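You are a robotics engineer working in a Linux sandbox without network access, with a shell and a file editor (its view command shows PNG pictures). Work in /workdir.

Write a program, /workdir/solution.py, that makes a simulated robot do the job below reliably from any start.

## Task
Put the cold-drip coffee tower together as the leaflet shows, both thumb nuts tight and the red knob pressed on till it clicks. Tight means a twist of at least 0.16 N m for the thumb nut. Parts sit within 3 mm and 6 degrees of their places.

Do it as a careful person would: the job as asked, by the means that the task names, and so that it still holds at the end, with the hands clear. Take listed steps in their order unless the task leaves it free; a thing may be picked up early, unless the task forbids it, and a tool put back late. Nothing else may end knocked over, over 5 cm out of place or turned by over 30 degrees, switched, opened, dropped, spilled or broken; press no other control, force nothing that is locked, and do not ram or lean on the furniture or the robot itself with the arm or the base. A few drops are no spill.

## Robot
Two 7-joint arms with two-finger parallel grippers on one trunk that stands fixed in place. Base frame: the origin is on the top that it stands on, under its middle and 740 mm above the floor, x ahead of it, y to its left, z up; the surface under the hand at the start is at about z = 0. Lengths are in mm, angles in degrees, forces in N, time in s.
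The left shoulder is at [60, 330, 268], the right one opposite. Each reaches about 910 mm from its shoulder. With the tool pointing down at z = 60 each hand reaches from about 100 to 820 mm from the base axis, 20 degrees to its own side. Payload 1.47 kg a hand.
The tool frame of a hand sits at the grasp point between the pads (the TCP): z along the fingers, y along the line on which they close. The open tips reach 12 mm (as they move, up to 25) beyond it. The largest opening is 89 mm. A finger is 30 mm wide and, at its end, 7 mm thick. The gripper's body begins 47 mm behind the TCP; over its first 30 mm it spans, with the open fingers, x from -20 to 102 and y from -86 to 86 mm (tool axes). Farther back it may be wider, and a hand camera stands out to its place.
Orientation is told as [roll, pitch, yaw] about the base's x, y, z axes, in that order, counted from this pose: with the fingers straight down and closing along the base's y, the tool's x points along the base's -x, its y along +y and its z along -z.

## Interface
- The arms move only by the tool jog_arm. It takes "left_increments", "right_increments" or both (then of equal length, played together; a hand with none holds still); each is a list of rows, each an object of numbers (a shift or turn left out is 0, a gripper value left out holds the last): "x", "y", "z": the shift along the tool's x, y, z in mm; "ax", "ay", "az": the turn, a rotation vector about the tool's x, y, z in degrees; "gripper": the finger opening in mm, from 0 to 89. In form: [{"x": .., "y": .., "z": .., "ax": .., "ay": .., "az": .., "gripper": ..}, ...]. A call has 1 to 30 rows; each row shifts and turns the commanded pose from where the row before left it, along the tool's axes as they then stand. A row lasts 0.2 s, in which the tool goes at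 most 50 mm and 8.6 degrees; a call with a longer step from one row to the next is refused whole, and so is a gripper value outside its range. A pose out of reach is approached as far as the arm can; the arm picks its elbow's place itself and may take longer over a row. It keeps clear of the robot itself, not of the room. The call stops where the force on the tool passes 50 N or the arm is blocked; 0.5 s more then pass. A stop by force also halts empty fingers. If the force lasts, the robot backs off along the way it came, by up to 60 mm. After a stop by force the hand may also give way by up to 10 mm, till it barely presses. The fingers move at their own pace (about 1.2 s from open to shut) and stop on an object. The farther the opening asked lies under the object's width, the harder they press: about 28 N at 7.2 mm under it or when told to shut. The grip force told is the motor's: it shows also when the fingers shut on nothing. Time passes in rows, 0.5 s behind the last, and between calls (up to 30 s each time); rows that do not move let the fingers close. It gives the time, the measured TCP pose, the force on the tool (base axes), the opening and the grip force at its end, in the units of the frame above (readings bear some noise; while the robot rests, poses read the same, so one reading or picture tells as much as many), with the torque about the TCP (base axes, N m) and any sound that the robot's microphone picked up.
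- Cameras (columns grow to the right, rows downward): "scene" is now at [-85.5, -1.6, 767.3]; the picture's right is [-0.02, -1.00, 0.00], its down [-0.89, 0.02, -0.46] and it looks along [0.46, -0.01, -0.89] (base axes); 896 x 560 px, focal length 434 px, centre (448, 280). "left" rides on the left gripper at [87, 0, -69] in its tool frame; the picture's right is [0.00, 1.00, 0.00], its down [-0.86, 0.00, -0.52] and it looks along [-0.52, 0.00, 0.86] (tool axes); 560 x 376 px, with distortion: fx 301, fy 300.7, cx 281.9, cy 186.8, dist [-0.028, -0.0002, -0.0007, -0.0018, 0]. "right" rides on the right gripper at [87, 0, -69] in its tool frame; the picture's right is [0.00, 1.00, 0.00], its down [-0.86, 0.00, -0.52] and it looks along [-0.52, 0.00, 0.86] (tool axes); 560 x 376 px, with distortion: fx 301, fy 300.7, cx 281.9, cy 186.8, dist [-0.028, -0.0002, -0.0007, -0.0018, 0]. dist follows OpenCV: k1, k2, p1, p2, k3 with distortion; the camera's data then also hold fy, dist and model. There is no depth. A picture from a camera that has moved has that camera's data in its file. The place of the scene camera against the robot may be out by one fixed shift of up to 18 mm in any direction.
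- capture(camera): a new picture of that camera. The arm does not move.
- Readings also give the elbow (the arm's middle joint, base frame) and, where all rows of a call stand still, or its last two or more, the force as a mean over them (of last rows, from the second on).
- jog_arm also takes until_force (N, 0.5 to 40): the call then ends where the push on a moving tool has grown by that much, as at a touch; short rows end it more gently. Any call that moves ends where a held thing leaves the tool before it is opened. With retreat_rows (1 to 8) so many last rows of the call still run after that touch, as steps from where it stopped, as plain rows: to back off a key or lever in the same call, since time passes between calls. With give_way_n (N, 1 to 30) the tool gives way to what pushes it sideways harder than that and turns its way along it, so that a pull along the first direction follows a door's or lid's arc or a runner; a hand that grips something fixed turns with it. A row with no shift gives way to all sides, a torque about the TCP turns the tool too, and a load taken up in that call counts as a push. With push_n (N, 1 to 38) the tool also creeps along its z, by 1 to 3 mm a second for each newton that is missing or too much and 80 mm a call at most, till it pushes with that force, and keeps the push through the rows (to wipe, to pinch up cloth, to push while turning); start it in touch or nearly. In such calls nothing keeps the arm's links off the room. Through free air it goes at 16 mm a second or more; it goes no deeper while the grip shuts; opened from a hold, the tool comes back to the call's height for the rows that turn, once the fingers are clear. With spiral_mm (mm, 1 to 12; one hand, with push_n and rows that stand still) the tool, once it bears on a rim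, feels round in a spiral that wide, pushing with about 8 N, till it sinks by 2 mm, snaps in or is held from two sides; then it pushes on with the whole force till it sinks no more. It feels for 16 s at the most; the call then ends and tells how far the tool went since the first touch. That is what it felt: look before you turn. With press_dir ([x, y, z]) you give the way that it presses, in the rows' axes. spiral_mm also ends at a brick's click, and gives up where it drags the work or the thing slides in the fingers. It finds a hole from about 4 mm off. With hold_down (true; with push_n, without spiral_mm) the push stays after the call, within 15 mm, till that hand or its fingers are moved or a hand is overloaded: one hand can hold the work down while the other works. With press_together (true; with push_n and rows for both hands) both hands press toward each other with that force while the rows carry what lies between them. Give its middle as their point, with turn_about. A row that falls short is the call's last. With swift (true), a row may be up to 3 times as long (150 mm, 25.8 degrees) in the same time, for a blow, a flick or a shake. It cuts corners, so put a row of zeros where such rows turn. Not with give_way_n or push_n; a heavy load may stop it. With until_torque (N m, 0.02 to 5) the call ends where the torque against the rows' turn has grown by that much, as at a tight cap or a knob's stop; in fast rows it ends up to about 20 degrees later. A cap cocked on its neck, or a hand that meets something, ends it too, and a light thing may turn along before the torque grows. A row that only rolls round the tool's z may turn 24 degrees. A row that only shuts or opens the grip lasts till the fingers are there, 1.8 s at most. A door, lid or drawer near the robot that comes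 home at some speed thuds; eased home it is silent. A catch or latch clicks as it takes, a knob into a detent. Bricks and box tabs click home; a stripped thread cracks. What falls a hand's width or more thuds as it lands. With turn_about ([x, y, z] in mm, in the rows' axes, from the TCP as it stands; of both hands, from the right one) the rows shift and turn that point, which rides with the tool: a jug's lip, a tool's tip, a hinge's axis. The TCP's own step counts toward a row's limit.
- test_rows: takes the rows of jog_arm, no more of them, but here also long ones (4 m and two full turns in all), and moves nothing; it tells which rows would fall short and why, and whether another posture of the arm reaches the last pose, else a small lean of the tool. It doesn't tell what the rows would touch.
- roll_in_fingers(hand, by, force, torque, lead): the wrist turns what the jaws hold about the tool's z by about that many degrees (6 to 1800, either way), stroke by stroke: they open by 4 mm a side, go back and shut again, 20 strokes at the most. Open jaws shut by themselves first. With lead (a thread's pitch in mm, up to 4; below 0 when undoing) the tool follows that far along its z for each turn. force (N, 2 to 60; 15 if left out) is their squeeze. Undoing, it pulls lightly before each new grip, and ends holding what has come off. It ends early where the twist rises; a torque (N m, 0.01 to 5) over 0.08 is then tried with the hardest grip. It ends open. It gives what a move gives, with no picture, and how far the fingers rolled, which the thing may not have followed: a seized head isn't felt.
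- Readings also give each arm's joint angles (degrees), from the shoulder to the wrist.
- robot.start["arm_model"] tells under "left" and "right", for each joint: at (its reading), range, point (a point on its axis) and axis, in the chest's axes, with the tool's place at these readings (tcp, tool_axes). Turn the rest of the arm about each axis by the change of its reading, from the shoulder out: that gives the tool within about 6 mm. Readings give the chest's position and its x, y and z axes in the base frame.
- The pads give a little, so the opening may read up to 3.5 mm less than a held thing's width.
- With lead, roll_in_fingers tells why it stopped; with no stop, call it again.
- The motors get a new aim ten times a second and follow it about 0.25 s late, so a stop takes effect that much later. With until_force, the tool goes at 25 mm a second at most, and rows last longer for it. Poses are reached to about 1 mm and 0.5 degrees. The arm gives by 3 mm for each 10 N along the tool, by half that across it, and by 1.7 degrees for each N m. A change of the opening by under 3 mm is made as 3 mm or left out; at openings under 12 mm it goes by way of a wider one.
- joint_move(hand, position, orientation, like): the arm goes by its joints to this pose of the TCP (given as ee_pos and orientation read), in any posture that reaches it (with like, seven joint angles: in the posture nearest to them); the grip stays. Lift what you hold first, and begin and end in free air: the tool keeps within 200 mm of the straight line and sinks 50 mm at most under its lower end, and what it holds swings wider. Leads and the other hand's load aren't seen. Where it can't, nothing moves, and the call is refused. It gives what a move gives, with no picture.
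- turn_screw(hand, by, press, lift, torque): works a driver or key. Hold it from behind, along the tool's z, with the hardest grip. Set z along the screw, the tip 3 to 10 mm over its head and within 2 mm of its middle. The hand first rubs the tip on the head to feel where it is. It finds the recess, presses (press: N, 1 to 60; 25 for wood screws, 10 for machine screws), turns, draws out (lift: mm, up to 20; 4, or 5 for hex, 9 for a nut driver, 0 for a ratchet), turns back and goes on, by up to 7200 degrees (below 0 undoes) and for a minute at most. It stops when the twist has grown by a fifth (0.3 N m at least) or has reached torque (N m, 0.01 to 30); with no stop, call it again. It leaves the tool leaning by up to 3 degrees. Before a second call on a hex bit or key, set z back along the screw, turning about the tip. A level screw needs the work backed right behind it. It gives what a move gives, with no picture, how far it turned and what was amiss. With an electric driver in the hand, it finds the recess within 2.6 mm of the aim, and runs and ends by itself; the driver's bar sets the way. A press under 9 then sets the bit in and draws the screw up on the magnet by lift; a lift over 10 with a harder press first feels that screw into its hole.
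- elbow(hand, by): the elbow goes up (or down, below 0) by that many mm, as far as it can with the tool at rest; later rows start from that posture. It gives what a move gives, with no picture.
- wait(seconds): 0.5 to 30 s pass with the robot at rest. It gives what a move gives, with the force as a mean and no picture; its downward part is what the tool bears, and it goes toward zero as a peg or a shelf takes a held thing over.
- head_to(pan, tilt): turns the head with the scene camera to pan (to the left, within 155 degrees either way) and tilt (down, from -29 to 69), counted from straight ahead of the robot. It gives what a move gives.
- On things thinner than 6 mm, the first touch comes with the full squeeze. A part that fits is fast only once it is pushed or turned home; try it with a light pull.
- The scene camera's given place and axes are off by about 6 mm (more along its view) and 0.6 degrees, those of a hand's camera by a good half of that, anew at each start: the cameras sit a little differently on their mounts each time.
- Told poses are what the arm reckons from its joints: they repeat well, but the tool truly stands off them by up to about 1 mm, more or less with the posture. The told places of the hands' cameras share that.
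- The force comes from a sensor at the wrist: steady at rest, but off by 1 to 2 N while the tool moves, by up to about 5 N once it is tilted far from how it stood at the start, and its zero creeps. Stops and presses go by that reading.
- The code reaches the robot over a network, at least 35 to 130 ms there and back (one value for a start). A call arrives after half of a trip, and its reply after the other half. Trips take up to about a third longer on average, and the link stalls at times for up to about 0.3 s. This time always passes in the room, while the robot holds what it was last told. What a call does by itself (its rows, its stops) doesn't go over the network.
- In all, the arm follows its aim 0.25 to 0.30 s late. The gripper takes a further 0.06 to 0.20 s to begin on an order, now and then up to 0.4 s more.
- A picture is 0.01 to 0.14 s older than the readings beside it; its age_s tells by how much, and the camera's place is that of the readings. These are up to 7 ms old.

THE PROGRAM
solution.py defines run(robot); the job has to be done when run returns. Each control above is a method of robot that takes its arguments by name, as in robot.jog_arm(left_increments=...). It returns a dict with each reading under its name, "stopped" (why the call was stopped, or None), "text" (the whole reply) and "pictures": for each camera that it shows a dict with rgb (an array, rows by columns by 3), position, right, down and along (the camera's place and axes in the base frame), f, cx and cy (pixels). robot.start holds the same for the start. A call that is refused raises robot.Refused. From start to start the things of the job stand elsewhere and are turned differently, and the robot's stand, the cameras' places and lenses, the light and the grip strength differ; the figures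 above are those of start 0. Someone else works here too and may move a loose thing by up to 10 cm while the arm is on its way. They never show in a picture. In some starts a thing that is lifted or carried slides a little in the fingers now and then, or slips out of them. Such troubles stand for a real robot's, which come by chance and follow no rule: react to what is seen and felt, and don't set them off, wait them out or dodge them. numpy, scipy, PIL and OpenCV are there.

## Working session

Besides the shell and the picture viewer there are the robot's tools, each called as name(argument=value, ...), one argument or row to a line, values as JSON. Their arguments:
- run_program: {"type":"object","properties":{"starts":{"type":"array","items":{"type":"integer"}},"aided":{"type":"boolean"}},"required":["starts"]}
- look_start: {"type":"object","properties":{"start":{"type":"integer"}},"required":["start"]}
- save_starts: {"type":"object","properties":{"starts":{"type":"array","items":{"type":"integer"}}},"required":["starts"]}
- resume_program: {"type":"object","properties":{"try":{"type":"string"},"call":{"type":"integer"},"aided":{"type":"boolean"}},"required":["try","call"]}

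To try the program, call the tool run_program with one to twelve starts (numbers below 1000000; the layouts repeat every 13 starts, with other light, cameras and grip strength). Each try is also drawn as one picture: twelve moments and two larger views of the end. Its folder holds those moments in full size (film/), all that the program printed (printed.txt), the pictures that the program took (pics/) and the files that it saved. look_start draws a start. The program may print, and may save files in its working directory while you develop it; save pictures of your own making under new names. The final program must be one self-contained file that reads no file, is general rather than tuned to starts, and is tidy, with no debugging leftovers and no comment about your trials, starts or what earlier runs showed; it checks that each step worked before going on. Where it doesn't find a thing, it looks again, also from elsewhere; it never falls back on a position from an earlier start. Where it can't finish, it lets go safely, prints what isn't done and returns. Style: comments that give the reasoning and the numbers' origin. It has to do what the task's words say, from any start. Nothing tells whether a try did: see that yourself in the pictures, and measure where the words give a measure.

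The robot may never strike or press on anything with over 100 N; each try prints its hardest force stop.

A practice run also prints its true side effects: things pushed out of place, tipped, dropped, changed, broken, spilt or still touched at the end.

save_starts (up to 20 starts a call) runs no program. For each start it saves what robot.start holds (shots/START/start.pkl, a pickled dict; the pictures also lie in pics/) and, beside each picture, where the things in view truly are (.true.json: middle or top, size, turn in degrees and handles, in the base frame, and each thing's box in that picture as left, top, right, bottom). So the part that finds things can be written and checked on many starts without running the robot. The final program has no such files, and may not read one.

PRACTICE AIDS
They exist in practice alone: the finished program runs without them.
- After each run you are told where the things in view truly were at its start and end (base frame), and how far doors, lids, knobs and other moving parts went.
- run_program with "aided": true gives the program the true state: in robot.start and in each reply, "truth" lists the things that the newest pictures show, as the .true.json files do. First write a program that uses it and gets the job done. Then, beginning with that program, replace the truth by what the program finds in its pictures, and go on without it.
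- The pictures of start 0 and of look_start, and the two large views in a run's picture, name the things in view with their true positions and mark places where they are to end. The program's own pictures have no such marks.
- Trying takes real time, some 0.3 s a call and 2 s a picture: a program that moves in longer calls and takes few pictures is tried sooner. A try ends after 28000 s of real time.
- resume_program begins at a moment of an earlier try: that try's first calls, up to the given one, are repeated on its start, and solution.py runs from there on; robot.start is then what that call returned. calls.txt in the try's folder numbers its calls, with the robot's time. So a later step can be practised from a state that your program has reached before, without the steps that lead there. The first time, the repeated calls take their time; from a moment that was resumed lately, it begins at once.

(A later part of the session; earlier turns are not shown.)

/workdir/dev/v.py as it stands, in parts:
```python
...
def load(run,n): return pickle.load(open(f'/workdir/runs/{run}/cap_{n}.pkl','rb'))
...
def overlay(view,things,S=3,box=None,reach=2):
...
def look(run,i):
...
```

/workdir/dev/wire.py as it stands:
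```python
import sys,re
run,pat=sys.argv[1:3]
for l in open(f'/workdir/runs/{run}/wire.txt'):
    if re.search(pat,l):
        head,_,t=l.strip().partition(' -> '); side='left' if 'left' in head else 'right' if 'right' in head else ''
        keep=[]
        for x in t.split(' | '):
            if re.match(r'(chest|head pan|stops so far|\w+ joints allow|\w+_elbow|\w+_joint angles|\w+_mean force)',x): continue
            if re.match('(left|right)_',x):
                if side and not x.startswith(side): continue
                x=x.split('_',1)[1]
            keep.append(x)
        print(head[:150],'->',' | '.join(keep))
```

run_program(
  starts=[130,133,136,140],
  aided=true,
)

```text
start 130: the program ran to its end; ended at 636 s after 383 calls; force stops 0; side effects: none; picture: runs/012_start130/film.png
truly, at the start (base frame, mm): tower base middle [350.0, 20.0, 109.0], turned -1.0 degrees; glass carafe middle [299.0, 352.0, 31.0], turned 104.0 degrees; drip funnel middle [331.0, -119.0, 9.0], turned -163.0 degrees; walnut shelf middle [419.0, 277.0, 5.0], turned -105.0 degrees; grounds cylinder middle [365.0, 130.0, 29.0], turned -6.0 degrees; stemmed filter middle [88.0, 128.0, 36.0], turned -76.0 degrees; spreader dish middle [197.0, -19.0, 8.0], turned -46.0 degrees; beech shelf middle [294.0, -271.0, 5.0], turned -128.0 degrees; water tank middle [200.0, -283.0, 39.0], turned -125.0 degrees; drip valve middle [416.0, -207.0, 60.0], turned -115.0 degrees; tank lid middle [171.0, -132.0, 8.0], turned 64.0 degrees; thumb nut middle [152.0, 199.0, 9.0], turned 23.0 degrees; thumb nut middle [527.0, -265.0, 9.0], turned -122.0 degrees; valve knob middle [275.0, 144.0, 8.0], turned -122.0 degrees; draining holder middle [433.0, -171.0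, 16.0], turned -115.0 degrees; leaflet middle [655.0, 76.0, 133.0], turned -100.0 degrees
truly, at the end (base frame, mm): tower base middle [350.0, 20.0, 109.0], turned -1.0 degrees; glass carafe middle [350.0, 21.0, 47.0], turned 59.0 degrees; drip funnel middle [351.0, 21.0, 80.0], turned 122.0 degrees; walnut shelf middle [350.0, 20.0, 123.0], turned 179.0 degrees; grounds cylinder middle [350.0, 20.0, 127.0], turned -11.0 degrees; stemmed filter middle [88.0, 128.0, 36.0], turned -76.0 degrees; spreader dish middle [197.0, -19.0, 8.0], turned -46.0 degrees; beech shelf middle [294.0, -271.0, 5.0], turned -128.0 degrees; water tank middle [200.0, -283.0, 39.0], turned -125.0 degrees; drip valve middle [416.0, -207.0, 60.0], turned -115.0 degrees; tank lid middle [171.0, -132.0, 8.0], turned 64.0 degrees; thumb nut middle [152.0, 199.0, 9.0], turned 23.0 degrees; thumb nut middle [527.0, -265.0, 9.0], turned -122.0 degrees; valve knob middle [275.0, 144.0, 8.0], turned -122.0 degrees; draining holder middle [433.0, -171.0, 16.0], turned -115.0 degrees; leaflet middle [655.0, 76.0, 133.0], turned -100.0 degrees
filter: joint_move was refused: it found no way there; nothing moved
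filter: joint_move was refused: it found no way there; nothing moved
filter: joint_move was refused: it found no way there; nothing moved
filter: joint_move was refused: it found no way there; nothing moved

start 133: the program ran to its end; ended at 720 s after 402 calls; force stops 0; side effects: tower shelf high is still touched; picture: runs/012_start133/film.png
truly, at the start (base frame, mm): tower base middle [500.0, 71.0, 109.0], turned 55.0 degrees; glass carafe middle [317.0, 186.0, 31.0], turned -153.0 degrees; drip funnel middle [625.0, -135.0, 9.0], turned 82.0 degrees; walnut shelf middle [265.0, -24.0, 5.0], turned -3.0 degrees; grounds cylinder middle [151.0, 60.0, 29.0], turned -113.0 degrees; stemmed filter middle [278.0, -247.0, 36.0], turned 18.0 degrees; spreader dish middle [257.0, 96.0, 8.0], turned 149.0 degrees; beech shelf middle [492.0, -144.0, 5.0], turned -161.0 degrees; water tank middle [777.0, 20.0, 39.0], turned 75.0 degrees; drip valve middle [714.0, 137.0, 60.0], turned -5.0 degrees; tank lid middle [715.0, -79.0, 8.0], turned 116.0 degrees; thumb nut middle [631.0, 6.0, 9.0], turned -94.0 degrees; thumb nut middle [294.0, -113.0, 9.0], turned -120.0 degrees; valve knob middle [618.0, -78.0, 8.0], turned 83.0 degrees; leaflet middle [431.0, 357.0, 133.0], turned -3.0 degrees; draining holder middle [675.0, 140.0, 16.0], turned -5.0 degrees
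truly, at the end (base frame, mm): tower base middle [500.0, 71.0, 109.0], turned 55.0 degrees; glass carafe middle [501.0, 71.0, 47.0], turned 171.0 degrees; drip funnel middle [501.0, 72.0, 80.0], turned 65.0 degrees; walnut shelf middle [500.0, 71.0, 123.0], turned 55.0 degrees; grounds cylinder middle [151.0, 60.0, 29.0], turned -113.0 degrees; stemmed filter middle [278.0, -247.0, 36.0], turned 18.0 degrees; spreader dish middle [257.0, 96.0, 8.0], turned 149.0 degrees; beech shelf middle [502.0, 73.0, 248.0], turned -125.0 degrees; water tank middle [777.0, 20.0, 39.0], turned 75.0 degrees; drip valve middle [714.0, 137.0, 60.0], turned -5.0 degrees; tank lid middle [715.0, -79.0, 8.0], turned 116.0 degrees; thumb nut middle [631.0, 6.0, 9.0], turned -94.0 degrees; thumb nut middle [294.0, -113.0, 9.0], turned -120.0 degrees; valve knob middle [618.0, -78.0, 8.0], turned 83.0 degrees; draining holder middle [675.0, 140.0, 16.0], turned -5.0 degrees; leaflet middle [431.0, 357.0, 133.0], turned -3.0 degrees
funnel: the funnel slipped out of the fingers
walnut: the right hand met something on its way
walnut: the right hand met something on its way
walnut: the right hand met something on its way
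walnut: the right hand met something on its way

start 136: the program ran to its end; ended at 740 s after 429 calls; force stops 0; side effects: none; picture: runs/012_start136/film.png
truly, at the start (base frame, mm): tower base middle [324.0, -57.0, 109.0], turned -90.0 degrees; glass carafe middle [148.0, 113.0, 31.0], turned 1.0 degrees; drip funnel middle [179.0, -4.0, 9.0], turned 138.0 degrees; walnut shelf middle [463.0, 201.0, 5.0], turned -104.0 degrees; grounds cylinder middle [427.0, 65.0, 29.0], turned -97.0 degrees; stemmed filter middle [295.0, 274.0, 36.0], turned -32.0 degrees; spreader dish middle [478.0, -41.0, 8.0], turned 97.0 degrees; beech shelf middle [302.0, -237.0, 5.0], turned -88.0 degrees; water tank middle [461.0, -186.0, 39.0], turned 159.0 degrees; drip valve middle [380.0, -271.0, 60.0], turned -89.0 degrees; tank lid middle [190.0, -352.0, 8.0], turned -164.0 degrees; thumb nut middle [347.0, -361.0, 9.0], turned -74.0 degrees; thumb nut middle [180.0, -227.0, 9.0], turned 125.0 degrees; valve knob middle [57.0, -76.0, 8.0], turned -73.0 degrees; draining holder middle [380.0, -231.0, 16.0], turned -89.0 degrees; leaflet middle [645.0, -101.0, 133.0], turned -83.0 degrees
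truly, at the end (base frame, mm): tower base middle [324.0, -57.0, 109.0], turned -90.0 degrees; glass carafe middle [325.0, -57.0, 47.0], turned -19.0 degrees; drip funnel middle [325.0, -57.0, 80.0], turned 153.0 degrees; walnut shelf middle [324.0, -57.0, 123.0], turned -90.0 degrees; grounds cylinder middle [324.0, -58.0, 127.0], turned -112.0 degrees; stemmed filter middle [324.0, -59.0, 138.0], turned -77.0 degrees; spreader dish middle [324.0, -59.0, 158.0], turned 104.0 degrees; beech shelf middle [302.0, -237.0, 5.0], turned -88.0 degrees; water tank middle [461.0, -186.0, 39.0], turned 159.0 degrees; drip valve middle [382.0, -273.0, 60.0], turned -89.0 degrees; tank lid middle [190.0, -352.0, 8.0], turned -164.0 degrees; thumb nut middle [347.0, -361.0, 9.0], turned -74.0 degrees; thumb nut middle [180.0, -227.0, 9.0], turned 125.0 degrees; valve knob middle [57.0, -76.0, 8.0], turned -73.0 degrees; draining holder middle [381.0, -233.0, 16.0], turned -89.0 degrees; leaflet middle [645.0, -101.0, 133.0], turned -83.0 degrees
beech: no hand can get at the beech
beech: the left hand met something on its way
beech: the left hand met something on its way
beech: the left hand met something on its way

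start 140: the program ran to its end; ended at 399 s after 231 calls; force stops 0; side effects: none; picture: runs/012_start140/film.png
truly, at the start (base frame, mm): tower base middle [321.0, 93.0, 109.0], turned -86.0 degrees; glass carafe middle [323.0, 482.0, 31.0], turned -22.0 degrees; drip funnel middle [155.0, 105.0, 9.0], turned -149.0 degrees; walnut shelf middle [218.0, 290.0, 5.0], turned 120.0 degrees; grounds cylinder middle [451.0, 147.0, 29.0], turned 108.0 degrees; stemmed filter middle [48.0, 242.0, 36.0], turned 155.0 degrees; spreader dish middle [425.0, 309.0, 8.0], turned 102.0 degrees; beech shelf middle [249.0, -128.0, 5.0], turned -98.0 degrees; water tank middle [259.0, -85.0, 49.0], turned -33.0 degrees; drip valve middle [412.0, -134.0, 60.0], turned -102.0 degrees; tank lid middle [112.0, -92.0, 8.0], turned -116.0 degrees; thumb nut middle [454.0, 75.0, 9.0], turned 53.0 degrees; thumb nut middle [412.0, -218.0, 9.0], turned -68.0 degrees; valve knob middle [207.0, 43.0, 8.0], turned -62.0 degrees; draining holder middle [421.0, -95.0, 16.0], turned -102.0 degrees; leaflet middle [658.0, 76.0, 133.0], turned -87.0 degrees
truly, at the end (base frame, mm): tower base middle [321.0, 93.0, 109.0], turned -86.0 degrees; glass carafe middle [322.0, 92.0, 47.0], turned -107.0 degrees; drip funnel middle [322.0, 93.0, 80.0], turned -169.0 degrees; walnut shelf middle [218.0, 290.0, 5.0], turned 120.0 degrees; grounds cylinder middle [451.0, 147.0, 29.0], turned 108.0 degrees; stemmed filter middle [48.0, 242.0, 36.0], turned 155.0 degrees; spreader dish middle [425.0, 309.0, 8.0], turned 102.0 degrees; beech shelf middle [249.0, -128.0, 5.0], turned -98.0 degrees; water tank middle [259.0, -85.0, 49.0], turned -33.0 degrees; drip valve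 middle [412.0, -134.0, 60.0], turned -102.0 degrees; tank lid middle [112.0, -92.0, 8.0], turned -116.0 degrees; thumb nut middle [454.0, 75.0, 9.0], turned 53.0 degrees; thumb nut middle [412.0, -218.0, 9.0], turned -68.0 degrees; valve knob middle [207.0, 43.0, 8.0], turned -62.0 degrees; leaflet middle [658.0, 76.0, 133.0], turned -87.0 degrees; draining holder middle [421.0, -95.0, 16.0], turned -102.0 degrees
walnut: joint_move was refused: it found no way there; nothing moved
walnut: joint_move was refused: it found no way there; nothing moved
walnut: joint_move was refused: it found no way there; nothing moved
walnut: joint_move was refused: it found no way there; nothing moved
```

```bash
cd /workdir; cat runs/012_start130/log.txt | cut -c1-170; for s in 130 140; do tail -4 runs/012_start$s/wire.txt | cut -c1-420; done
```

```text
15 #3 found leaflet 0.67 [655.   87.5   0. ] -100.00
15 #3 found base 0.52 [345.  30.   0.] 0.00
53 #9 calibrated left [-3.7   3.04 -1.67 -0.14  0.29  0.05  0.1 ] 0.84 [349.31  20.36  -0.03] -0.82
83 #15 calibrated right [ 1.76 -4.44 -0.62 -0.11  0.09 -0.    0.16] 0.82 [349.57  20.47   0.02] -1.09
83 #16 scene 0.86 [ 0.59 -0.44  0.36  0.09  0.52 -0.06  0.02]
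114 #23 found leaflet 0.74 [655.  75.   0.] -100.00
114 #23 found tank 0.46 [ 200.  -282.5    0. ] 0.00
114 #23 found walnut 0.91 [420.  277.5   0. ] 76.00
114 #23 found beech 0.90 [ 295. -270.    0.] 52.00
114 #23 found holder 0.54 [ 432.5 -170.     0. ] 64.00
114 #23 found lid 0.92 [ 172.5 -132.5    0. ] 0.00
114 #23 found dish 0.88 [197.5 -20.    0. ] 0.00
114 #23 found funnel 0.87 [ 332.5 -120.     0. ] 0.00
114 #23 found cylinder 0.86 [365. 130.   0.] 0.00
114 #23 found carafe 0.36 [300. 350.   0.] 0.00
114 #23 found filter 0.89 [ 87.5 127.5   0. ] 0.00
114 #23 found knob 0.93 [275. 145.   0.] 0.00
114 #23 found nut 0.83 [152.5 200.    0. ] 0.00
114 #23 found nut 0.80 [ 527.5 -265.     0. ] 0.00
114 #23 valve [3.4760421961545944, 9.039640128612518]
114 #23 refined tank 0.49 [ 199.4  -283.24   -0.06] -0.00
114 #23 refined walnut 0.68 [418.24 277.63  -0.06] 75.37
114 #23 refined beech 0.84 [ 293.46 -271.15    0.1 ] 51.82
114 #23 refined holder 0.75 [ 433.96 -168.42   -0.02] -115.12
114 #23 refined lid 0.81 [ 170.82 -131.43    0.01] 0.00
114 #23 refined dish 0.62 [195.99 -19.11  -0.04] -0.00
114 #23 refined funnel 0.99 [ 330.97 -118.48   -0.12] -0.00
114 #23 refined cylinder 0.76 [365.1  129.95   0.15] 0.00
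114 #23 refined carafe 0.57 [297.72 353.29   0.03] 0.00
114 #23 refined filter 0.67 [ 87.23 127.56   0.09] -0.00
114 #23 refined knob 0.90 [274.49 144.18  -0.08] -0.00
114 #23 refined nut 0.46 [151.3  198.74   0.03] 0.00
114 #23 refined nut 0.69 [ 526.25 -264.31    0.  ] 0.00
114 #23 refined valve 0.68 [ 415.81 -207.34    6.09] -0.00
114 #23 plan carafe left [ 0.  0. 10. 65.] 9.04 True
142 #25 hover 0.60 [298.36 351.87  -0.06] 0.00
152 #26 held 0.55 [-0.45  0.09 75.73] 44.50
155 #26 place [  0.   0. 325.  57.] 3.98
162 #27 in hand 0.58 [-0.11  0.03  0.07] [-0.05 -0.13 -0.  ]
162 #27 tower 0.70 [349.49  20.38   0.  ] -1.08
177 #28 in hand 0.60 [-0.02 -0.01 -0.01] [ 0.   -0.03  0.  ]
177 #28 tower 0.68 [349.45  20.3    0.  ] -0.88
180 #28   line 0 [0.01 0.22 0.09] 0.00
182 #28 down True 4.11 [-0.34  0.19  4.11] [-0.4 -0.3  0.4] [0.07 0.01 0.  ]
184 #29 in hand 0.61 [ 0.    0.03 -0.02] [-0.03 -0.   -0.  ]
184 #29 tower 0.65 [349.18  20.32   0.  ] -0.78
189 #29   line 1 [ 0.15 -0.14 -0.13] 0.00
191 #29 down True 3.33 [-0.26  0.47  3.33] [ 0.   0.1 -0.8] [-0.01  0.01  0.  ]
194 #30 in hand 0.60 [-0.01  0.   -0.01] [-0.01 -0.02 -0.  ]
194 #30 tower 0.68 [349.5   20.37   0.  ] -0.82
204 #30   line 5 [ 0.26 -0.28 -0.31] 0.00
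206 #30 down True 4.43 [-0.44  0.52  4.43] [-0.1 -0.3 -0.1] [0.07 0.03 0.02]
208 #31 in hand 0.59 [-0.01 -0.05 -0.01] [ 0.04 -0.01  0.  ]
208 #31 tower 0.68 [349.25  20.47   0.  ] -0.78
213 #31   line 1 [0.04 0.17 0.06] 0.00
215 #31 down True -0.06 [ 0.96 -0.08 -0.06] [ 0.6 -0.6  0.3] [ 0.07  0.06 -0.01]
222 #32 tower 0.77 [349.52  19.94  -0.  ] -1.13
222 #32 check 0.62 [ 0.23  0.58 15.84]
222 #32 plan funnel right [ 0.  0. 40. 68.] 9.60 True
238 #34 hover 0.90 [ 330.62 -118.7    -0.09] -0.00
247 #35 held 0.70 [-0.81 -0.08 32.36] 48.10
250 #35 place [  0.   0. 325.  60.] 4.65
255 #36 in hand 0.77 [-0.29 -0.11  0.11] [0.02 0.13 0.  ]
255 #36 tower 0.73 [349.32  20.91   0.  ] -1.08
266 #37 in hand 0.87 [-0.07  0.06  0.12] [-0.01  0.11  0.  ]
266 #37 tower 0.66 [349.26  20.81   0.  ] -1.13
266 #37 onto 0.65 [-0.37 -0.1   0.05]
274 #37   line 3 [ 0.15  0.07 -0.22] 0.00
277 #37 down True -0.48 [ 0.19  0.63 -0.48] [0.2 0.2 0.7] [-0.04  0.04  0.01]
282 #38 tower 0.80 [349.46  20.46   0.  ] -1.24
282 #38 check 0.87 [ 0.46  1.04 70.33]
282 #38 plan walnut left [ 0.    0.   75.37 78.  ] 8.78 True
297 #40 hover 0.92 [418.29 276.77   0.01] 75.21
306 #41 held 0.89 [-0.04 -0.04 22.66] 58.00
309 #41 place [ 0.    0.   -1.24 70.  ] 2.14
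314 #42 in hand 0.93 [ 0.07  0.02 -0.12] [0.01 0.01 0.  ]
314 #42 tower 0.72 [350.21  20.18   0.  ] -0.89
320 #43 in hand 0.94 [-0.04  0.   -0.02] [-0.01  0.03  0.  ]
320 #43 tower 0.69 [350.01  20.21  -0.  ] -0.86
328 #43   line 4 [0.01 0.24 0.12] -0.03
340 #43 down True 0.78 [-0.2  -0.1   0.78] [-0.2 -0.3  0.4] [ 0.06 -0.01  0.01]
345 #44 tower 0.79 [349.28  20.39   0.  ] -0.60
345 #44 check 0.89 [  0.71  -0.05 118.65]
345 #44 plan cylinder left [  0.   0. 320.  62.] 9.65 True
351 #46 hover 0.89 [364.47 129.68  -0.19] 0.00
361 #47 held 0.88 [-0.33  0.18 66.9 ] 41.10
364 #47 place [  0.   0. 315.  54.] 7.96
368 #48 in hand 0.81 [-0.03 -0.01  0.09] [ 0.04  0.06 -0.  ]
368 #48 tower 0.78 [349.57  19.94   0.  ] -0.78
376 #49 in hand 0.84 [-0.11  0.05  0.08] [-0.03 -0.04  0.  ]
376 #49 tower 0.79 [349.41  20.78   0.  ] -0.85
376 #49 onto 0.79 [-0.22 -0.23  0.02]
382 #49   line 2 [-0.33  0.01 -0.03] 0.00
384 #49 down True 26.63 [-0.47 -0.18 26.63] [-0.2  0.1  0.2] [0.02 0.09 0.  ]
386 #50 in hand 0.84 [-0.04  0.    0.03] [-0.02 -0.03  0.  ]
386 #50 tower 0.78 [349.54  20.48   0.  ] -0.94
386 #50 onto 0.73 [-0.04 -0.04  0.01]
392 #50   line 2 [-0.3   0.04 -0.07] 0.00
393 #50 down True 27.10 [ 0.35 -0.01 27.1 ] [-0.2  0.1 -0.2] [0.11 0.09 0.01]
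395 #51 in hand 0.85 [-0.02  0.01  0.01] [-0.   -0.02  0.  ]
395 #51 tower 0.80 [349.5   20.72   0.  ] -1.06
395 #51 onto 0.69 [ 0.03 -0.4   0.  ]
405 #51   line 5 [ 0.11 -0.12 -0.19] 0.00
407 #51 down True 27.59 [-0.34  0.03 27.59] [ 0.1 -0.2 -0.1] [0.07 0.08 0.02]
409 #52 in hand 0.85 [-0.02 -0.01  0.01] [-0.01 -0.    0.  ]
409 #52 tower 0.79 [349.56  20.71   0.  ] -1.04
409 #52 onto 0.75 [-0.04  0.1  -0.01]
417 #52   line 3 [ 0.05  0.15 -0.18] 0.00
419 #52 down True 26.68 [-0.17 -0.63 26.68] [-0.2  0.3 -0.4] [0.04 0.07 0.01]
421 #53 in hand 0.86 [0.   0.   0.01] [ 0. -0.  0.]
421 #53 tower 0.81 [349.61  20.89   0.  ] -1.05
421 #53 onto 0.75 [-0.1  -0.04  0.01]
431 #53   line 5 [-0.3  -0.22 -0.29] 0.00
432 #53 down True 27.57 [ 0.08 -0.07 27.57] [-0.3 -0.3 -0.3] [0.06 0.07 0.  ]
434 #54 in hand 0.84 [-0.02  0.01  0.02] [ 0.01 -0.01  0.  ]
434 #54 tower 0.80 [349.61  20.53   0.  ] -0.91
434 #54 onto 0.76 [0.13 0.03 0.03]
443 #54   line 4 [ 0.26 -0.24  0.34] 0.00
445 #54 down True 26.86 [-0.48  0.14 26.86] [-0.2  0.3 -0.1] [0.03 0.05 0.  ]
447 #55 in hand 0.86 [-0.01 -0.01  0.01] [-0.01 -0.01  0.  ]
447 #55 tower 0.80 [349.65  20.84   0.  ] -1.15
447 #55 onto 0.76 [-0.08 -0.12  0.  ]
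455 #55   line 3 [0.19 0.13 0.31] 0.00
456 #55 down True 28.45 [-0.1  -0.33 28.45] [-0.5  0.  -0.3] [0.04 0.02 0.  ]
458 #56 in hand 0.84 [0.   0.   0.01] [ 0.01  0.01 -0.  ]
458 #56 tower 0.84 [349.54  20.76   0.  ] -1.06
458 #56 onto 0.78 [ 0.05 -0.03  0.02]
462 #56   line 1 [-0.15  0.02  0.25] 0.00
468 #56 down True -0.75 [ 0.13  0.49 -0.75] [ 0.3 -0.7  0.3] [0.04 0.06 0.  ]
473 #57 tower 0.76 [349.5   20.07  -0.  ] -0.74
473 #57 check 0.77 [-0.27  0.7  96.93]
473 #57 plan filter right [ 0.  0. 90. 26.] 9.66 True
483 #57 TROUBLE joint_move was refused: it found no way there; nothing moved
516 #64 found leaflet 0.73 [655.   77.5   0. ] -100.00
516 #64 found tank 0.47 [ 200.  -282.5    0. ] 0.00
516 #64 found beech 0.85 [ 295. -270.    0.] 52.00
516 #64 found holder 0.59 [ 435. -170.    0.] 64.00
516 #64 found lid 0.90 [ 172.5 -132.5    0. ] 0.00
516 #64 found dish 0.81 [197.5 -20.    0. ] 0.00
516 #64 found filter 0.82 [ 87.5 127.5   0. ] 0.00
516 #64 found knob 0.86 [275. 145.   0.] 0.00
516 #64 found nut 0.84 [ 527.5 -265.     0. ] 0.00
516 #64 found nut 0.81 [152.5 200.    0. ] 0.00
516 #64 valve [1.2056293040513992, 3.3431859016418457]
516 #64 refined tank 0.48 [ 199.73 -283.26    0.01] -0.00
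516 #64 refined beech 0.65 [ 294.36 -271.21    0.25] 51.67
516 #64 refined holder 0.77 [ 434.43 -168.92   -0.  ] -115.09
516 #64 refined lid 0.89 [ 170.98 -131.65   -0.01] -0.00
516 #64 refined dish 0.60 [196.82 -19.13  -0.02] -0.00
516 #64 refined filter 0.66 [ 87.51 128.27   0.1 ] 0.00
516 #64 refined knob 0.98 [275.78 144.13  -0.  ] 0.00
516 #64 refined nut 0.87 [ 528.18 -265.32   -0.01] -0.00
516 #64 refined nut 0.55 [151.15 198.63  -0.04] 0.00
516 #64 refined valve 0.70 [ 417.48 -207.23    6.02] -0.00
516 #64 plan filter right [ 0.  0. 90. 26.] 9.77 True
532 #64 TROUBLE joint_move was refused: it found no way there; nothing moved
568 #71 found leaflet 0.73 [655.   77.5   0. ] -100.00
568 #71 found tank 0.46 [ 200.  -282.5    0. ] 0.00
568 #71 found beech 0.85 [ 295. -270.    0.] 52.00
568 #71 found holder 0.59 [ 435. -170.    0.] 64.00
568 #71 found lid 0.90 [ 172.5 -132.5    0. ] 0.00
568 #71 found dish 0.81 [197.5 -20.    0. ] 0.00
568 #71 found filter 0.82 [ 87.5 127.5   0. ] 0.00
568 #71 found knob 0.86 [275. 145.   0.] 0.00
568 #71 found nut 0.83 [ 527.5 -265.     0. ] 0.00
568 #71 found nut 0.81 [152.5 200.    0. ] 0.00
568 #71 valve [1.1874363496899605, 3.348397731781006]
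568 #71 refined tank 0.44 [ 200.49 -282.45    0.07] -0.00
568 #71 refined beech 0.63 [ 294.58 -271.23    0.19] 51.71
568 #71 refined holder 0.79 [ 434.83 -168.84    0.02] -115.01
568 #71 refined lid 0.94 [ 171.32 -131.9     0.02] 0.00
568 #71 refined dish 0.59 [196.49 -19.22  -0.01] 0.00
568 #71 refined filter 0.60 [ 87.71 127.57   0.05] 0.00
568 #71 refined knob 0.99 [275.91 144.21  -0.06] 0.00
568 #71 refined nut 0.88 [ 528.09 -265.44   -0.03] -0.00
568 #71 refined nut 0.55 [153.32 200.01   0.03] 0.00
568 #71 refined valve 0.66 [ 417.84 -207.17    6.  ] 0.00
568 #71 plan filter right [ 0.  0. 90. 26.] 9.77 True
583 #71 TROUBLE joint_move was refused: it found no way there; nothing moved
619 #78 found leaflet 0.73 [655.   77.5   0. ] -100.00
619 #78 found tank 0.47 [ 200.  -282.5    0. ] 0.00
619 #78 found beech 0.85 [ 295.  -272.5    0. ] 52.00
619 #78 found holder 0.59 [ 435. -170.    0.] 64.00
619 #78 found lid 0.90 [ 172.5 -132.5    0. ] 0.00
619 #78 found dish 0.81 [197.5 -20.    0. ] 0.00
619 #78 found filter 0.82 [ 87.5 127.5   0. ] 0.00
619 #78 found knob 0.87 [275. 145.   0.] 0.00
619 #78 found nut 0.83 [ 527.5 -265.     0. ] 0.00
619 #78 found nut 0.81 [152.5 200.    0. ] 0.00
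619 #78 valve [1.160451639443636, 3.3493643403053284]
619 #78 refined tank 0.47 [ 199.59 -282.87   -0.04] 0.00
619 #78 refined beech 0.64 [ 294.35 -271.9     0.12] 51.73
619 #78 refined holder 0.80 [ 434.42 -169.3    -0.07] -115.02
619 #78 refined lid 0.91 [ 171.37 -131.76    0.03] -0.00
619 #78 refined dish 0.57 [196.75 -19.33  -0.03] -0.00
619 #78 refined filter 0.66 [ 88.14 127.99   0.1 ] -0.00
619 #78 refined knob 0.99 [275.93 144.06  -0.02] 0.00
619 #78 refined nut 0.71 [ 528.06 -265.67   -0.03] -0.00
619 #78 refined nut 0.53 [152.79 197.81  -0.04] 0.00
619 #78 refined valve 0.65 [ 417.41 -207.63    6.01] -0.00
619 #78 plan filter right [ 0.  0. 90. 26.] 9.77 True
636 #78 TROUBLE joint_move was refused: it found no way there; nothing moved
636 #78 END cpu 125.79
joint_move {'hand': 'right', 'position': [399.0274022267756, -443.40943424206336, 495.92520219987904], 'orientation': [-0.4794850678389235, -0.11124374615021226, 155.1561964652465], 'like': [-16.243449617347387, -14.253428672665882, -1.9999991749448895, 86.59870648829988, 0.003377053442378064, 107.7080410009988, 6.652474392427976]} -> t: 617.0 | left_ee_pos: [208.6, 506.2, 539.9] | left_orientation: [0.0, -0.1, -130.
joint_move {'hand': 'right', 'position': [207.87446705177283, -506.1014078497871, 539.9986240149836], 'orientation': [9.757495212852792e-08, 6.210238606612127e-07, 129.99999973460098], 'like': [-49.986899234694775, -30.406857345331762, 1.6501102209220427e-06, 90.19741297659978, 0.006754106884756128, 120.21608200199759, 0.004948784855951499]} -> t: 619.4 | left_ee_pos: [208.6, 506.2, 539.8] | left_orientation: [0.0, -
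joint_move {'hand': 'right', 'position': [415.0158521650125, -359.23387543418676, 438.30786403561916], 'orientation': [-0.257942826311848, 0.01202616829916066, 176.75854212259657], 'like': [-5.43358797141488, -19.574391207620693, 0.3999999850660848, 101.77847294088319, 0.402409638484696, 97.79813112032289, -1.7708563989445865]} -> t: 633.1 | left_ee_pos: [208.6, 506.1, 539.8] | left_orientation: [0.0, -0.1, -130.2] |
joint_move {'hand': 'right', 'position': [388.71789782035756, -45.98778771768605, 306.969122750463], 'orientation': [-0.1609888235031405, 0.009532849236298735, -136.68848747358777], 'like': [40.53282405717024, -8.748782415241383, 0.19999997013216964, 113.45694588176639, 0.20481927696939206, 75.2962622406458, -2.641712797889173]} -> t: 635.6 | left_ee_pos: [208.6, 506.1, 539.8] | left_orientation: [0.0, -0.1, -130.2] 
capture {'camera': 'right'} -> taken
joint_move {'hand': 'right', 'position': [268.3498217188189, -427.2017483549972, 539.9986142293183], 'orientation': [1.1018594049606184e-07, 6.231512319098937e-07, 154.99999926723163], 'like': [-24.96746244397174, -30.411946779506998, 3.983173964594892e-07, 90.18608739286279, -0.006332458125963268, 120.23108680058697, 0.026715478331363823]} -> t: 379.9 | left_ee_pos: [206.7, 505.2, 539.6] | left_orientation: [0.0, 0.
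joint_move {'hand': 'right', 'position': [472.53626654026385, -267.5245494957147, 454.73105135230793], 'orientation': [-0.07460085972787762, 0.022959548735088518, -156.8669861833306], 'like': [8.651763838365124, -6.784454882753025, -0.06666603604518766, 86.70845578652364, 0.0659985311819444, 100.07774110611393, -14.541238452637938]} -> t: 397.3 | left_ee_pos: [206.5, 505.5, 539.6] | left_orientation: [0.1, 0.0, -130.
joint_move {'hand': 'right', 'position': [476.37697700384507, 46.00517941440404, 303.61047900751305], 'orientation': [-0.021633023259465475, 0.014134474186324748, -108.65921512352617], 'like': [42.10352767673025, 16.63109023449395, -0.03333207209037531, 83.41691157304727, 0.031997062363888815, 79.95548221222788, -29.282476905275875]} -> t: 398.7 | left_ee_pos: [206.6, 505.3, 539.7] | left_orientation: [0.0, 0.0, -130
```

```bash
cd /workdir && grep -v -E 'found|refined' runs/012_start133/log.txt | cut -c1-150 | head -60; grep -E 'found' runs/012_start133/log.txt | sed -n '18,34p' | cut -c1-100; grep -v -E 'found|refined' runs/012_start136/log.txt | cut -c1-150 | tail -12
```

```text
50 #9 calibrated left [-0.86 -0.31  1.41  0.13  0.2   0.08  0.02] 0.82 [500.    70.96   0.01] 55.20
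78 #15 calibrated right [-1.57  0.73 -3.37 -0.29  0.11  0.24  0.18] 0.79 [501.42  70.17  -0.03] 54.99
78 #16 scene 0.88 [ 1.56  0.27 -2.27 -0.18  0.12  0.25 -0.11]
99 #22 valve [2.8410248458385468, 6.289421409368515]
99 #22 plan carafe right [ 0.  0. 60. 65.] 9.18 True
130 #24 hover 0.56 [317.47 185.27   0.16] 0.00
140 #25 held 0.55 [-0.76  0.01 75.45] 43.50
144 #25 place [ 0.  0. 25. 57.] 2.80
148 #26 in hand 0.55 [-0.03  0.05  0.01] [-0.08 -0.08 -0.  ]
148 #26 tower 0.55 [501.51  70.03  -0.  ] 54.99
162 #27 in hand 0.57 [-0.   -0.02 -0.02] [-0.01 -0.03  0.  ]
162 #27 tower 0.58 [501.17  70.1    0.  ] 55.05
165 #27   line 0 [-0.05  0.14  0.05] 0.00
167 #27 down True 4.35 [0.13 0.35 4.35] [-1.1 -0.3  0.3] [-0.02 -0.06  0.  ]
169 #28 in hand 0.57 [-0.02  0.02 -0.01] [-0.03 -0.01 -0.  ]
169 #28 tower 0.57 [501.15  70.09   0.  ] 55.07
177 #28   line 3 [-0.06  0.05  0.83] 0.00
178 #28 down True 4.17 [-0.17  0.38  4.17] [-0.6 -0.2  0.4] [-0.03  0.   -0.01]
181 #29 in hand 0.57 [ 0.01  0.01 -0.02] [-0.02  0.   -0.  ]
181 #29 tower 0.58 [501.22  70.2    0.  ] 55.07
187 #29   line 2 [-0.06  0.16 -0.09] 0.00
189 #29 down True 4.99 [-0.08  0.19  4.99] [-0.9 -0.3  0.4] [-0.04 -0.01  0.  ]
191 #30 in hand 0.56 [-0.    0.07  0.  ] [-0.05 -0.   -0.  ]
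191 #30 tower 0.54 [501.08  70.18   0.  ] 55.08
196 #30   line 1 [-0.1   0.11 -0.59] 0.00
198 #30 down True 0.09 [0.43 0.9  0.09] [-0.4 -0.1  0.8] [ 0.03 -0.06  0.  ]
204 #31 tower 0.67 [501.33  70.11  -0.  ] 54.78
204 #31 check 0.60 [ 0.22  0.43 16.16]
204 #31 plan funnel right [ 0.  0. 50. 68.] 8.77 True
212 #33 hover 0.92 [ 625.15 -135.96   -0.1 ] -0.00
222 #34 held 0.70 [-0.37 -0.28 32.6 ] 47.20
227 #34 TROUBLE the funnel slipped out of the fingers
250 #40 valve [0.10785965621471405, 0.36134374141693115]
250 #40 plan funnel right [ 0.  0. 40. 68.] 8.89 True
273 #42 hover 0.93 [ 622.6  -139.83   -0.12] -0.00
283 #43 held 0.76 [-0.21 -0.26 32.48] 48.00
285 #43 place [ 0.  0. 20. 60.] 4.56
291 #44 in hand 0.92 [-0.26  0.1   0.17] [-0.01  0.15  0.  ]
291 #44 tower 0.66 [501.3   69.91  -0.  ] 54.94
301 #45 in hand 0.93 [-0.06  0.01  0.11] [-0.    0.08  0.  ]
301 #45 tower 0.60 [500.93  70.3    0.  ] 55.01
301 #45 onto 0.62 [-0.02 -0.19  0.06]
307 #45   line 2 [-0.06 -0.11  0.06] 0.00
310 #45 down True -0.86 [ 0.02  0.05 -0.86] [-0.1 -0.3  0.7] [0.02 0.   0.  ]
316 #46 tower 0.69 [501.1   70.03  -0.  ] 54.93
316 #46 check 0.83 [ 0.78  0.4  70.07]
316 #46 plan walnut right [ 0.   0.  -2.9 78. ] 9.09 True
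324 #48 hover 0.89 [265.44 -23.63   0.24] -2.77
334 #49 held 0.82 [-0.16 -0.12 23.12] 58.00
336 #49 place [ 0.    0.   54.93 70.  ] 1.64
342 #49 TROUBLE the right hand met something on its way
413 #60 plan walnut right [ 0.    0.   19.17 78.  ] 9.72 True
435 #62 hover 0.51 [ 489.09 -146.11    0.21] 19.18
445 #63 held 0.50 [ 0.91 -0.09 23.29] 58.00
447 #63 place [ 0.    0.   54.93 70.  ] 1.64
455 #64 in hand 0.49 [ 0.29  0.03 -0.22] [ 0.   -0.04 -0.01]
455 #64 tower 0.31 [501.56  70.9   -0.  ] 54.95
460 #64 TROUBLE the right hand met something on its way
465 #65 in hand 0.45 [ 0.79 -0.87  0.16] [ 0.02  0.16 -0.67]
472 #65 put down [ 460.11 -179.51    3.68] [ 460. -180.    0.]
250 #40 found tank 0.36 [777.5  15.    0. ] 0.00
250 #40 found walnut 0.89 [265. -25.   0.] -2.00
250 #40 found beech 0.83 [ 492.5 -145.     0. ] 20.00
250 #40 found holder 0.34 [672.5 135.    0. ] 172.00
250 #40 found lid 0.62 [715.  -82.5   0. ] 0.00
250 #40 found dish 0.82 [257.5  95.    0. ] 0.00
250 #40 found funnel 0.67 [ 622.5 -140.     0. ] 0.00
250 #40 found cylinder 0.67 [150.  60.   0.] 0.00
250 #40 found filter 0.90 [ 277.5 -247.5    0. ] 0.00
250 #40 found knob 0.66 [617.5 -80.    0. ] 0.00
250 #40 found nut 0.84 [ 295.  -112.5    0. ] 0.00
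250 #40 found nut 0.57 [632.5   2.5   0. ] 0.00
365 #55 found leaflet 0.55 [432.5 350.    0. ] -4.00
365 #55 found tank 0.36 [777.5  15.    0. ] 0.00
365 #55 found walnut 0.42 [ 492.5 -145.     0. ] 18.00
365 #55 found beech 0.29 [690. 145.   0.] 162.00
365 #55 found holder 0.09 [250.  557.5   0. ] 0.00
571 #72 plan beech left [-15.   -40.   271.32  78.  ] 8.91 True
591 #74 hover 0.98 [ 301.92 -237.68    0.12] 91.75
600 #74 TROUBLE the left hand met something on its way
640 #81 valve [0.930391101166606, 0.2116177584975958]
640 #81 plan beech left [  0.   -20.   271.34  78.  ] 6.18 True
660 #83 hover 0.96 [ 301.92 -237.76    0.06] 91.80
669 #83 TROUBLE the left hand met something on its way
711 #90 valve [0.9011761555448174, 0.18589380267076194]
711 #90 plan beech left [  0.   -20.   271.49  78.  ] 5.54 True
731 #92 hover 0.95 [ 302.   -237.51    0.2 ] 91.81
740 #92 TROUBLE the left hand met something on its way
740 #92 END cpu 130.53
```

```bash
cd /workdir && sed -i "s/print(head\[:150\],'->'/print(re.sub(r\"'(position|orientation|like)': \\\\[[^]]*\\\\],? ?\",'',head)[:90],'->'/" dev/wire.py && python3 dev/wire.py 012_start133 't: (22[2-9]|33[4-9]|34[0-9]|45[5-9]|460)\.' | cut -c1-420; echo; python3 dev/wire.py 012_start136 'stopped in|stopped: [a-z]' | tail -3 | cut -c1-520; python3 -c "
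import pickle
d=pickle.load(open('/workdir/runs/012_start130/look_049.pkl','rb')); print(d['truth'][:2])"
```

```text
wait {'seconds': 0.5} -> t: 222.2 | ee_pos: [268.2, 427.0, 539.8] | orientation: [-0.2, 0.1, -155.1] | force: [0.2, -0.2, -0.2] | wrist_torque: [0.03, 0.03, -0.01] | grip_width: 88.8 | gripper_force: 0.1 | ee_pos: [625.2, -136.1, 32.3] | orientation: [0.0, -0.3, -129.9] | force: [-0.3, 0.1, 0.7] | wrist_torque: [0.0, -0.04, 0.0] | grip_width: 47.2 | gripper_force: 23.6
jog_arm {'right_increments': 8} -> t: 224.8 | ee_pos: [625.6, -136.3, 115.0] | orientation: [0.0, -0.3, -129.9] | force: [-0.4, 0.2, 0.3] | wrist_torque: [-0.04, -0.06, 0.0] | grip_width: 37.9 | gripper_force: 0.1 | stopped in row 8 (right hand): the held thing left the tool; the commanded pose is now the measured one
jog_arm {'right_increments': 1} -> t: 226.3 | ee_pos: [625.6, -136.2, 114.9] | orientation: [0.0, -0.3, -129.9] | force: [-0.2, 0.1, 0.0] | wrist_torque: [-0.01, -0.03, 0.0] | grip_width: 68.0 | gripper_force: 0.0
jog_arm {'right_increments': 2} -> t: 227.3 | ee_pos: [625.6, -136.3, 114.9] | orientation: [0.0, -0.3, -129.9] | force: [-0.3, 0.0, 0.1] | wrist_torque: [0.0, -0.04, 0.0] | grip_width: 68.0 | gripper_force: 0.1
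jog_arm {'right_increments': 3} -> t: 228.8 | ee_pos: [625.4, -135.3, 165.3] | orientation: [0.0, -0.2, -129.9] | force: [-0.2, -0.2, 0.2] | wrist_torque: [0.03, -0.03, 0.01] | grip_width: 68.0 | gripper_force: 0.0
jog_arm {'right_increments': 8} -> t: 336.4 | ee_pos: [265.3, -24.3, 107.0] | orientation: [0.1, 0.1, 177.3] | force: [0.2, 0.0, -0.2] | wrist_torque: [0.0, 0.02, 0.01] | grip_width: 58.0 | gripper_force: 25.0
jog_arm {'right_increments': 3} -> t: 338.0 | ee_pos: [265.9, -23.7, 157.0] | orientation: [0.1, 0.2, 177.3] | force: [0.0, -0.1, 0.0] | wrist_torque: [0.01, -0.01, 0.0] | grip_width: 58.0 | gripper_force: 25.2
joint_move {'hand': 'right', } -> t: 339.5 | ee_pos: [387.0, 50.9, 245.5] | orientation: [-0.8, 0.0, -153.7] | force: [-0.1, 0.0, -0.3] | wrist_torque: [-0.01, -0.03, 0.0] | grip_width: 58.0 | gripper_force: 25.2
joint_move {'hand': 'right', } -> t: 341.0 | ee_pos: [501.3, 69.8, 307.5] | orientation: [0.0, 0.4, -124.9] | force: [-0.1, -0.2, -0.4] | wrist_torque: [0.03, -0.02, 0.0] | grip_width: 58.0 | gripper_force: 25.1
jog_arm {'right_increments': 3} -> t: 342.2 | ee_pos: [501.2, 69.6, 257.2] | orientation: [0.1, 0.4, -125.0] | force: [-0.1, 0.0, 0.0] | wrist_torque: [0.0, -0.02, 0.01] | grip_width: 48.0 | gripper_force: 0.0 | stopped in row 3 (right hand): the held thing left the tool; the commanded pose is now the measured one
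joint_move {'hand': 'right', } -> t: 343.7 | ee_pos: [471.4, -171.5, 440.5] | orientation: [0.0, 0.6, -152.4] | force: [-0.4, 0.0, 0.5] | wrist_torque: [0.0, -0.04, 0.01] | grip_width: 48.0 | gripper_force: 0.2
joint_move {'hand': 'right', } -> t: 345.9 | ee_pos: [290.3, -329.7, 539.9] | orientation: [0.1, 0.1, -179.9] | force: [-0.1, 0.0, 0.2] | wrist_torque: [0.0, -0.02, 0.0] | grip_width: 48.0 | gripper_force: 0.1
wait {'seconds': 0.5} -> t: 347.3 | ee_pos: [268.3, 426.8, 540.0] | orientation: [-0.1, 0.0, -155.2] | force: [0.0, -0.2, -0.6] | wrist_torque: [0.02, 0.0, 0.0] | grip_width: 88.8 | gripper_force: 0.0 | ee_pos: [290.3, -329.8, 539.8] | orientation: [0.0, 0.1, -179.9] | force: [-0.2, -0.1, 0.3] | wrist_torque: [0.02, -0.04, 0.0] | grip_width: 48.0 | gripper_force: 0.1
wait {'seconds': 0.5} -> t: 348.5 | ee_pos: [268.2, 426.8, 540.0] | orientation: [-0.1, 0.0, -155.2] | force: [0.0, -0.3, -0.5] | wrist_torque: [0.04, 0.0, 0.0] | grip_width: 88.8 | gripper_force: 0.1 | ee_pos: [290.3, -329.7, 539.8] | orientation: [0.0, 0.1, -179.9] | force: [0.0, 0.0, 0.0] | wrist_torque: [0.0, 0.0, 0.0] | grip_width: 48.0 | gripper_force: 0.1
wait {'seconds': 0.5} -> t: 455.4 | ee_pos: [268.6, 427.3, 540.0] | orientation: [0.1, -0.2, -155.1] | force: [0.2, -0.4, -0.2] | wrist_torque: [0.04, 0.01, 0.0] | grip_width: 88.8 | gripper_force: 0.0 | ee_pos: [500.6, 69.4, 257.7] | orientation: [-0.2, 0.0, -125.2] | force: [-0.2, 0.2, -0.2] | wrist_torque: [-0.04, -0.03, 0.0] | grip_width: 58.0 | gripper_force: 25.7
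jog_arm {'right_increments': 2} -> t: 457.6 | ee_pos: [500.6, 70.6, 257.5] | orientation: [-0.2, 0.0, -125.2] | force: [-0.3, 0.3, -0.2] | wrist_torque: [-0.04, -0.05, 0.0] | grip_width: 58.0 | gripper_force: 26.6
jog_arm {'right_increments': 7, 'until_force': 4.0} -> t: 459.2 | ee_pos: [500.4, 70.3, 241.2] | orientation: [-0.2, 0.0, -125.2] | force: [0.4, 0.2, 0.5] | wrist_torque: [0.0, 0.02, 0.0] | grip_width: 58.0 | gripper_force: 26.0 | stopped in row 5 (right hand): the force on the tool changed by as much as was asked; the commanded pose now lies on the row's line, as far along as the tool got
jog_arm {'right_increments': 3} -> t: 460.5 | ee_pos: [500.8, 70.0, 267.1] | orientation: [-0.2, 0.0, -125.2] | force: [-0.2, 0.1, -0.3] | wrist_torque: [-0.02, -0.04, -0.01] | grip_width: 58.0 | gripper_force: 26.3

jog_arm {'left_increments': 20, 'until_force': 4.0} -> t: 597.3 | ee_pos: [301.4, -204.4, 40.9] | orientation: [-0.1, -14.9, 91.8] | force: [-0.8, -0.8, 1.2] | wrist_torque: [0.09, -0.11, -0.03] | grip_width: 77.5 | gripper_force: 0.6 | stopped in row 18 (left hand): the force on the tool changed by as much as was asked; the commanded pose now lies on the row's line, as far along as the tool got
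jog_arm {'left_increments': 20, 'until_force': 4.0} -> t: 666.7 | ee_pos: [302.1, -218.7, 40.6] | orientation: [-0.1, -0.2, 91.9] | force: [-1.0, -0.6, 1.3] | wrist_torque: [0.11, -0.15, 0.0] | grip_width: 77.5 | gripper_force: 0.1 | stopped in row 17 (left hand): the force on the tool changed by as much as was asked; the commanded pose now lies on the row's line, as far along as the tool got
jog_arm {'left_increments': 21, 'until_force': 4.0} -> t: 737.4 | ee_pos: [301.6, -218.0, 40.8] | orientation: [0.0, -0.1, 91.6] | force: [-0.3, -0.9, 1.2] | wrist_torque: [0.09, -0.09, -0.02] | grip_width: 77.5 | gripper_force: 0.3 | stopped in row 18 (left hand): the force on the tool changed by as much as was asked; the commanded pose now lies on the row's line, as far along as the tool got
[{'name': 'tower base', 'centre': [350.0, 20.0, 109.0], 'size': [170.0, 110.0, 217.0], 'yaw': -1.0, 'tilt': 0, 'foot_top_z': [0.0, 217.0]}, {'name': 'glass carafe', 'centre': [350.0, 21.0, 47.0], 'size': [58.0, 58.0, 62.0], 'yaw': 59.0, 'tilt': 0, 'foot_top_z': [16.0, 78.0]}]
```

```bash
cd /workdir && cat > tmp/a.py <<'E'
exec(open('/workdir/dev/v.py').read())
ims=[]
for i in (29,50):
    l=look('012_start130',i); ims.append(overlay(l.view,[l.held]+l.tower,3,(150,70,420,330)))
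cv2.imwrite('tmp/a.png',np.hstack(ims))
E
python3 tmp/a.py
```

```text
(no output)
```

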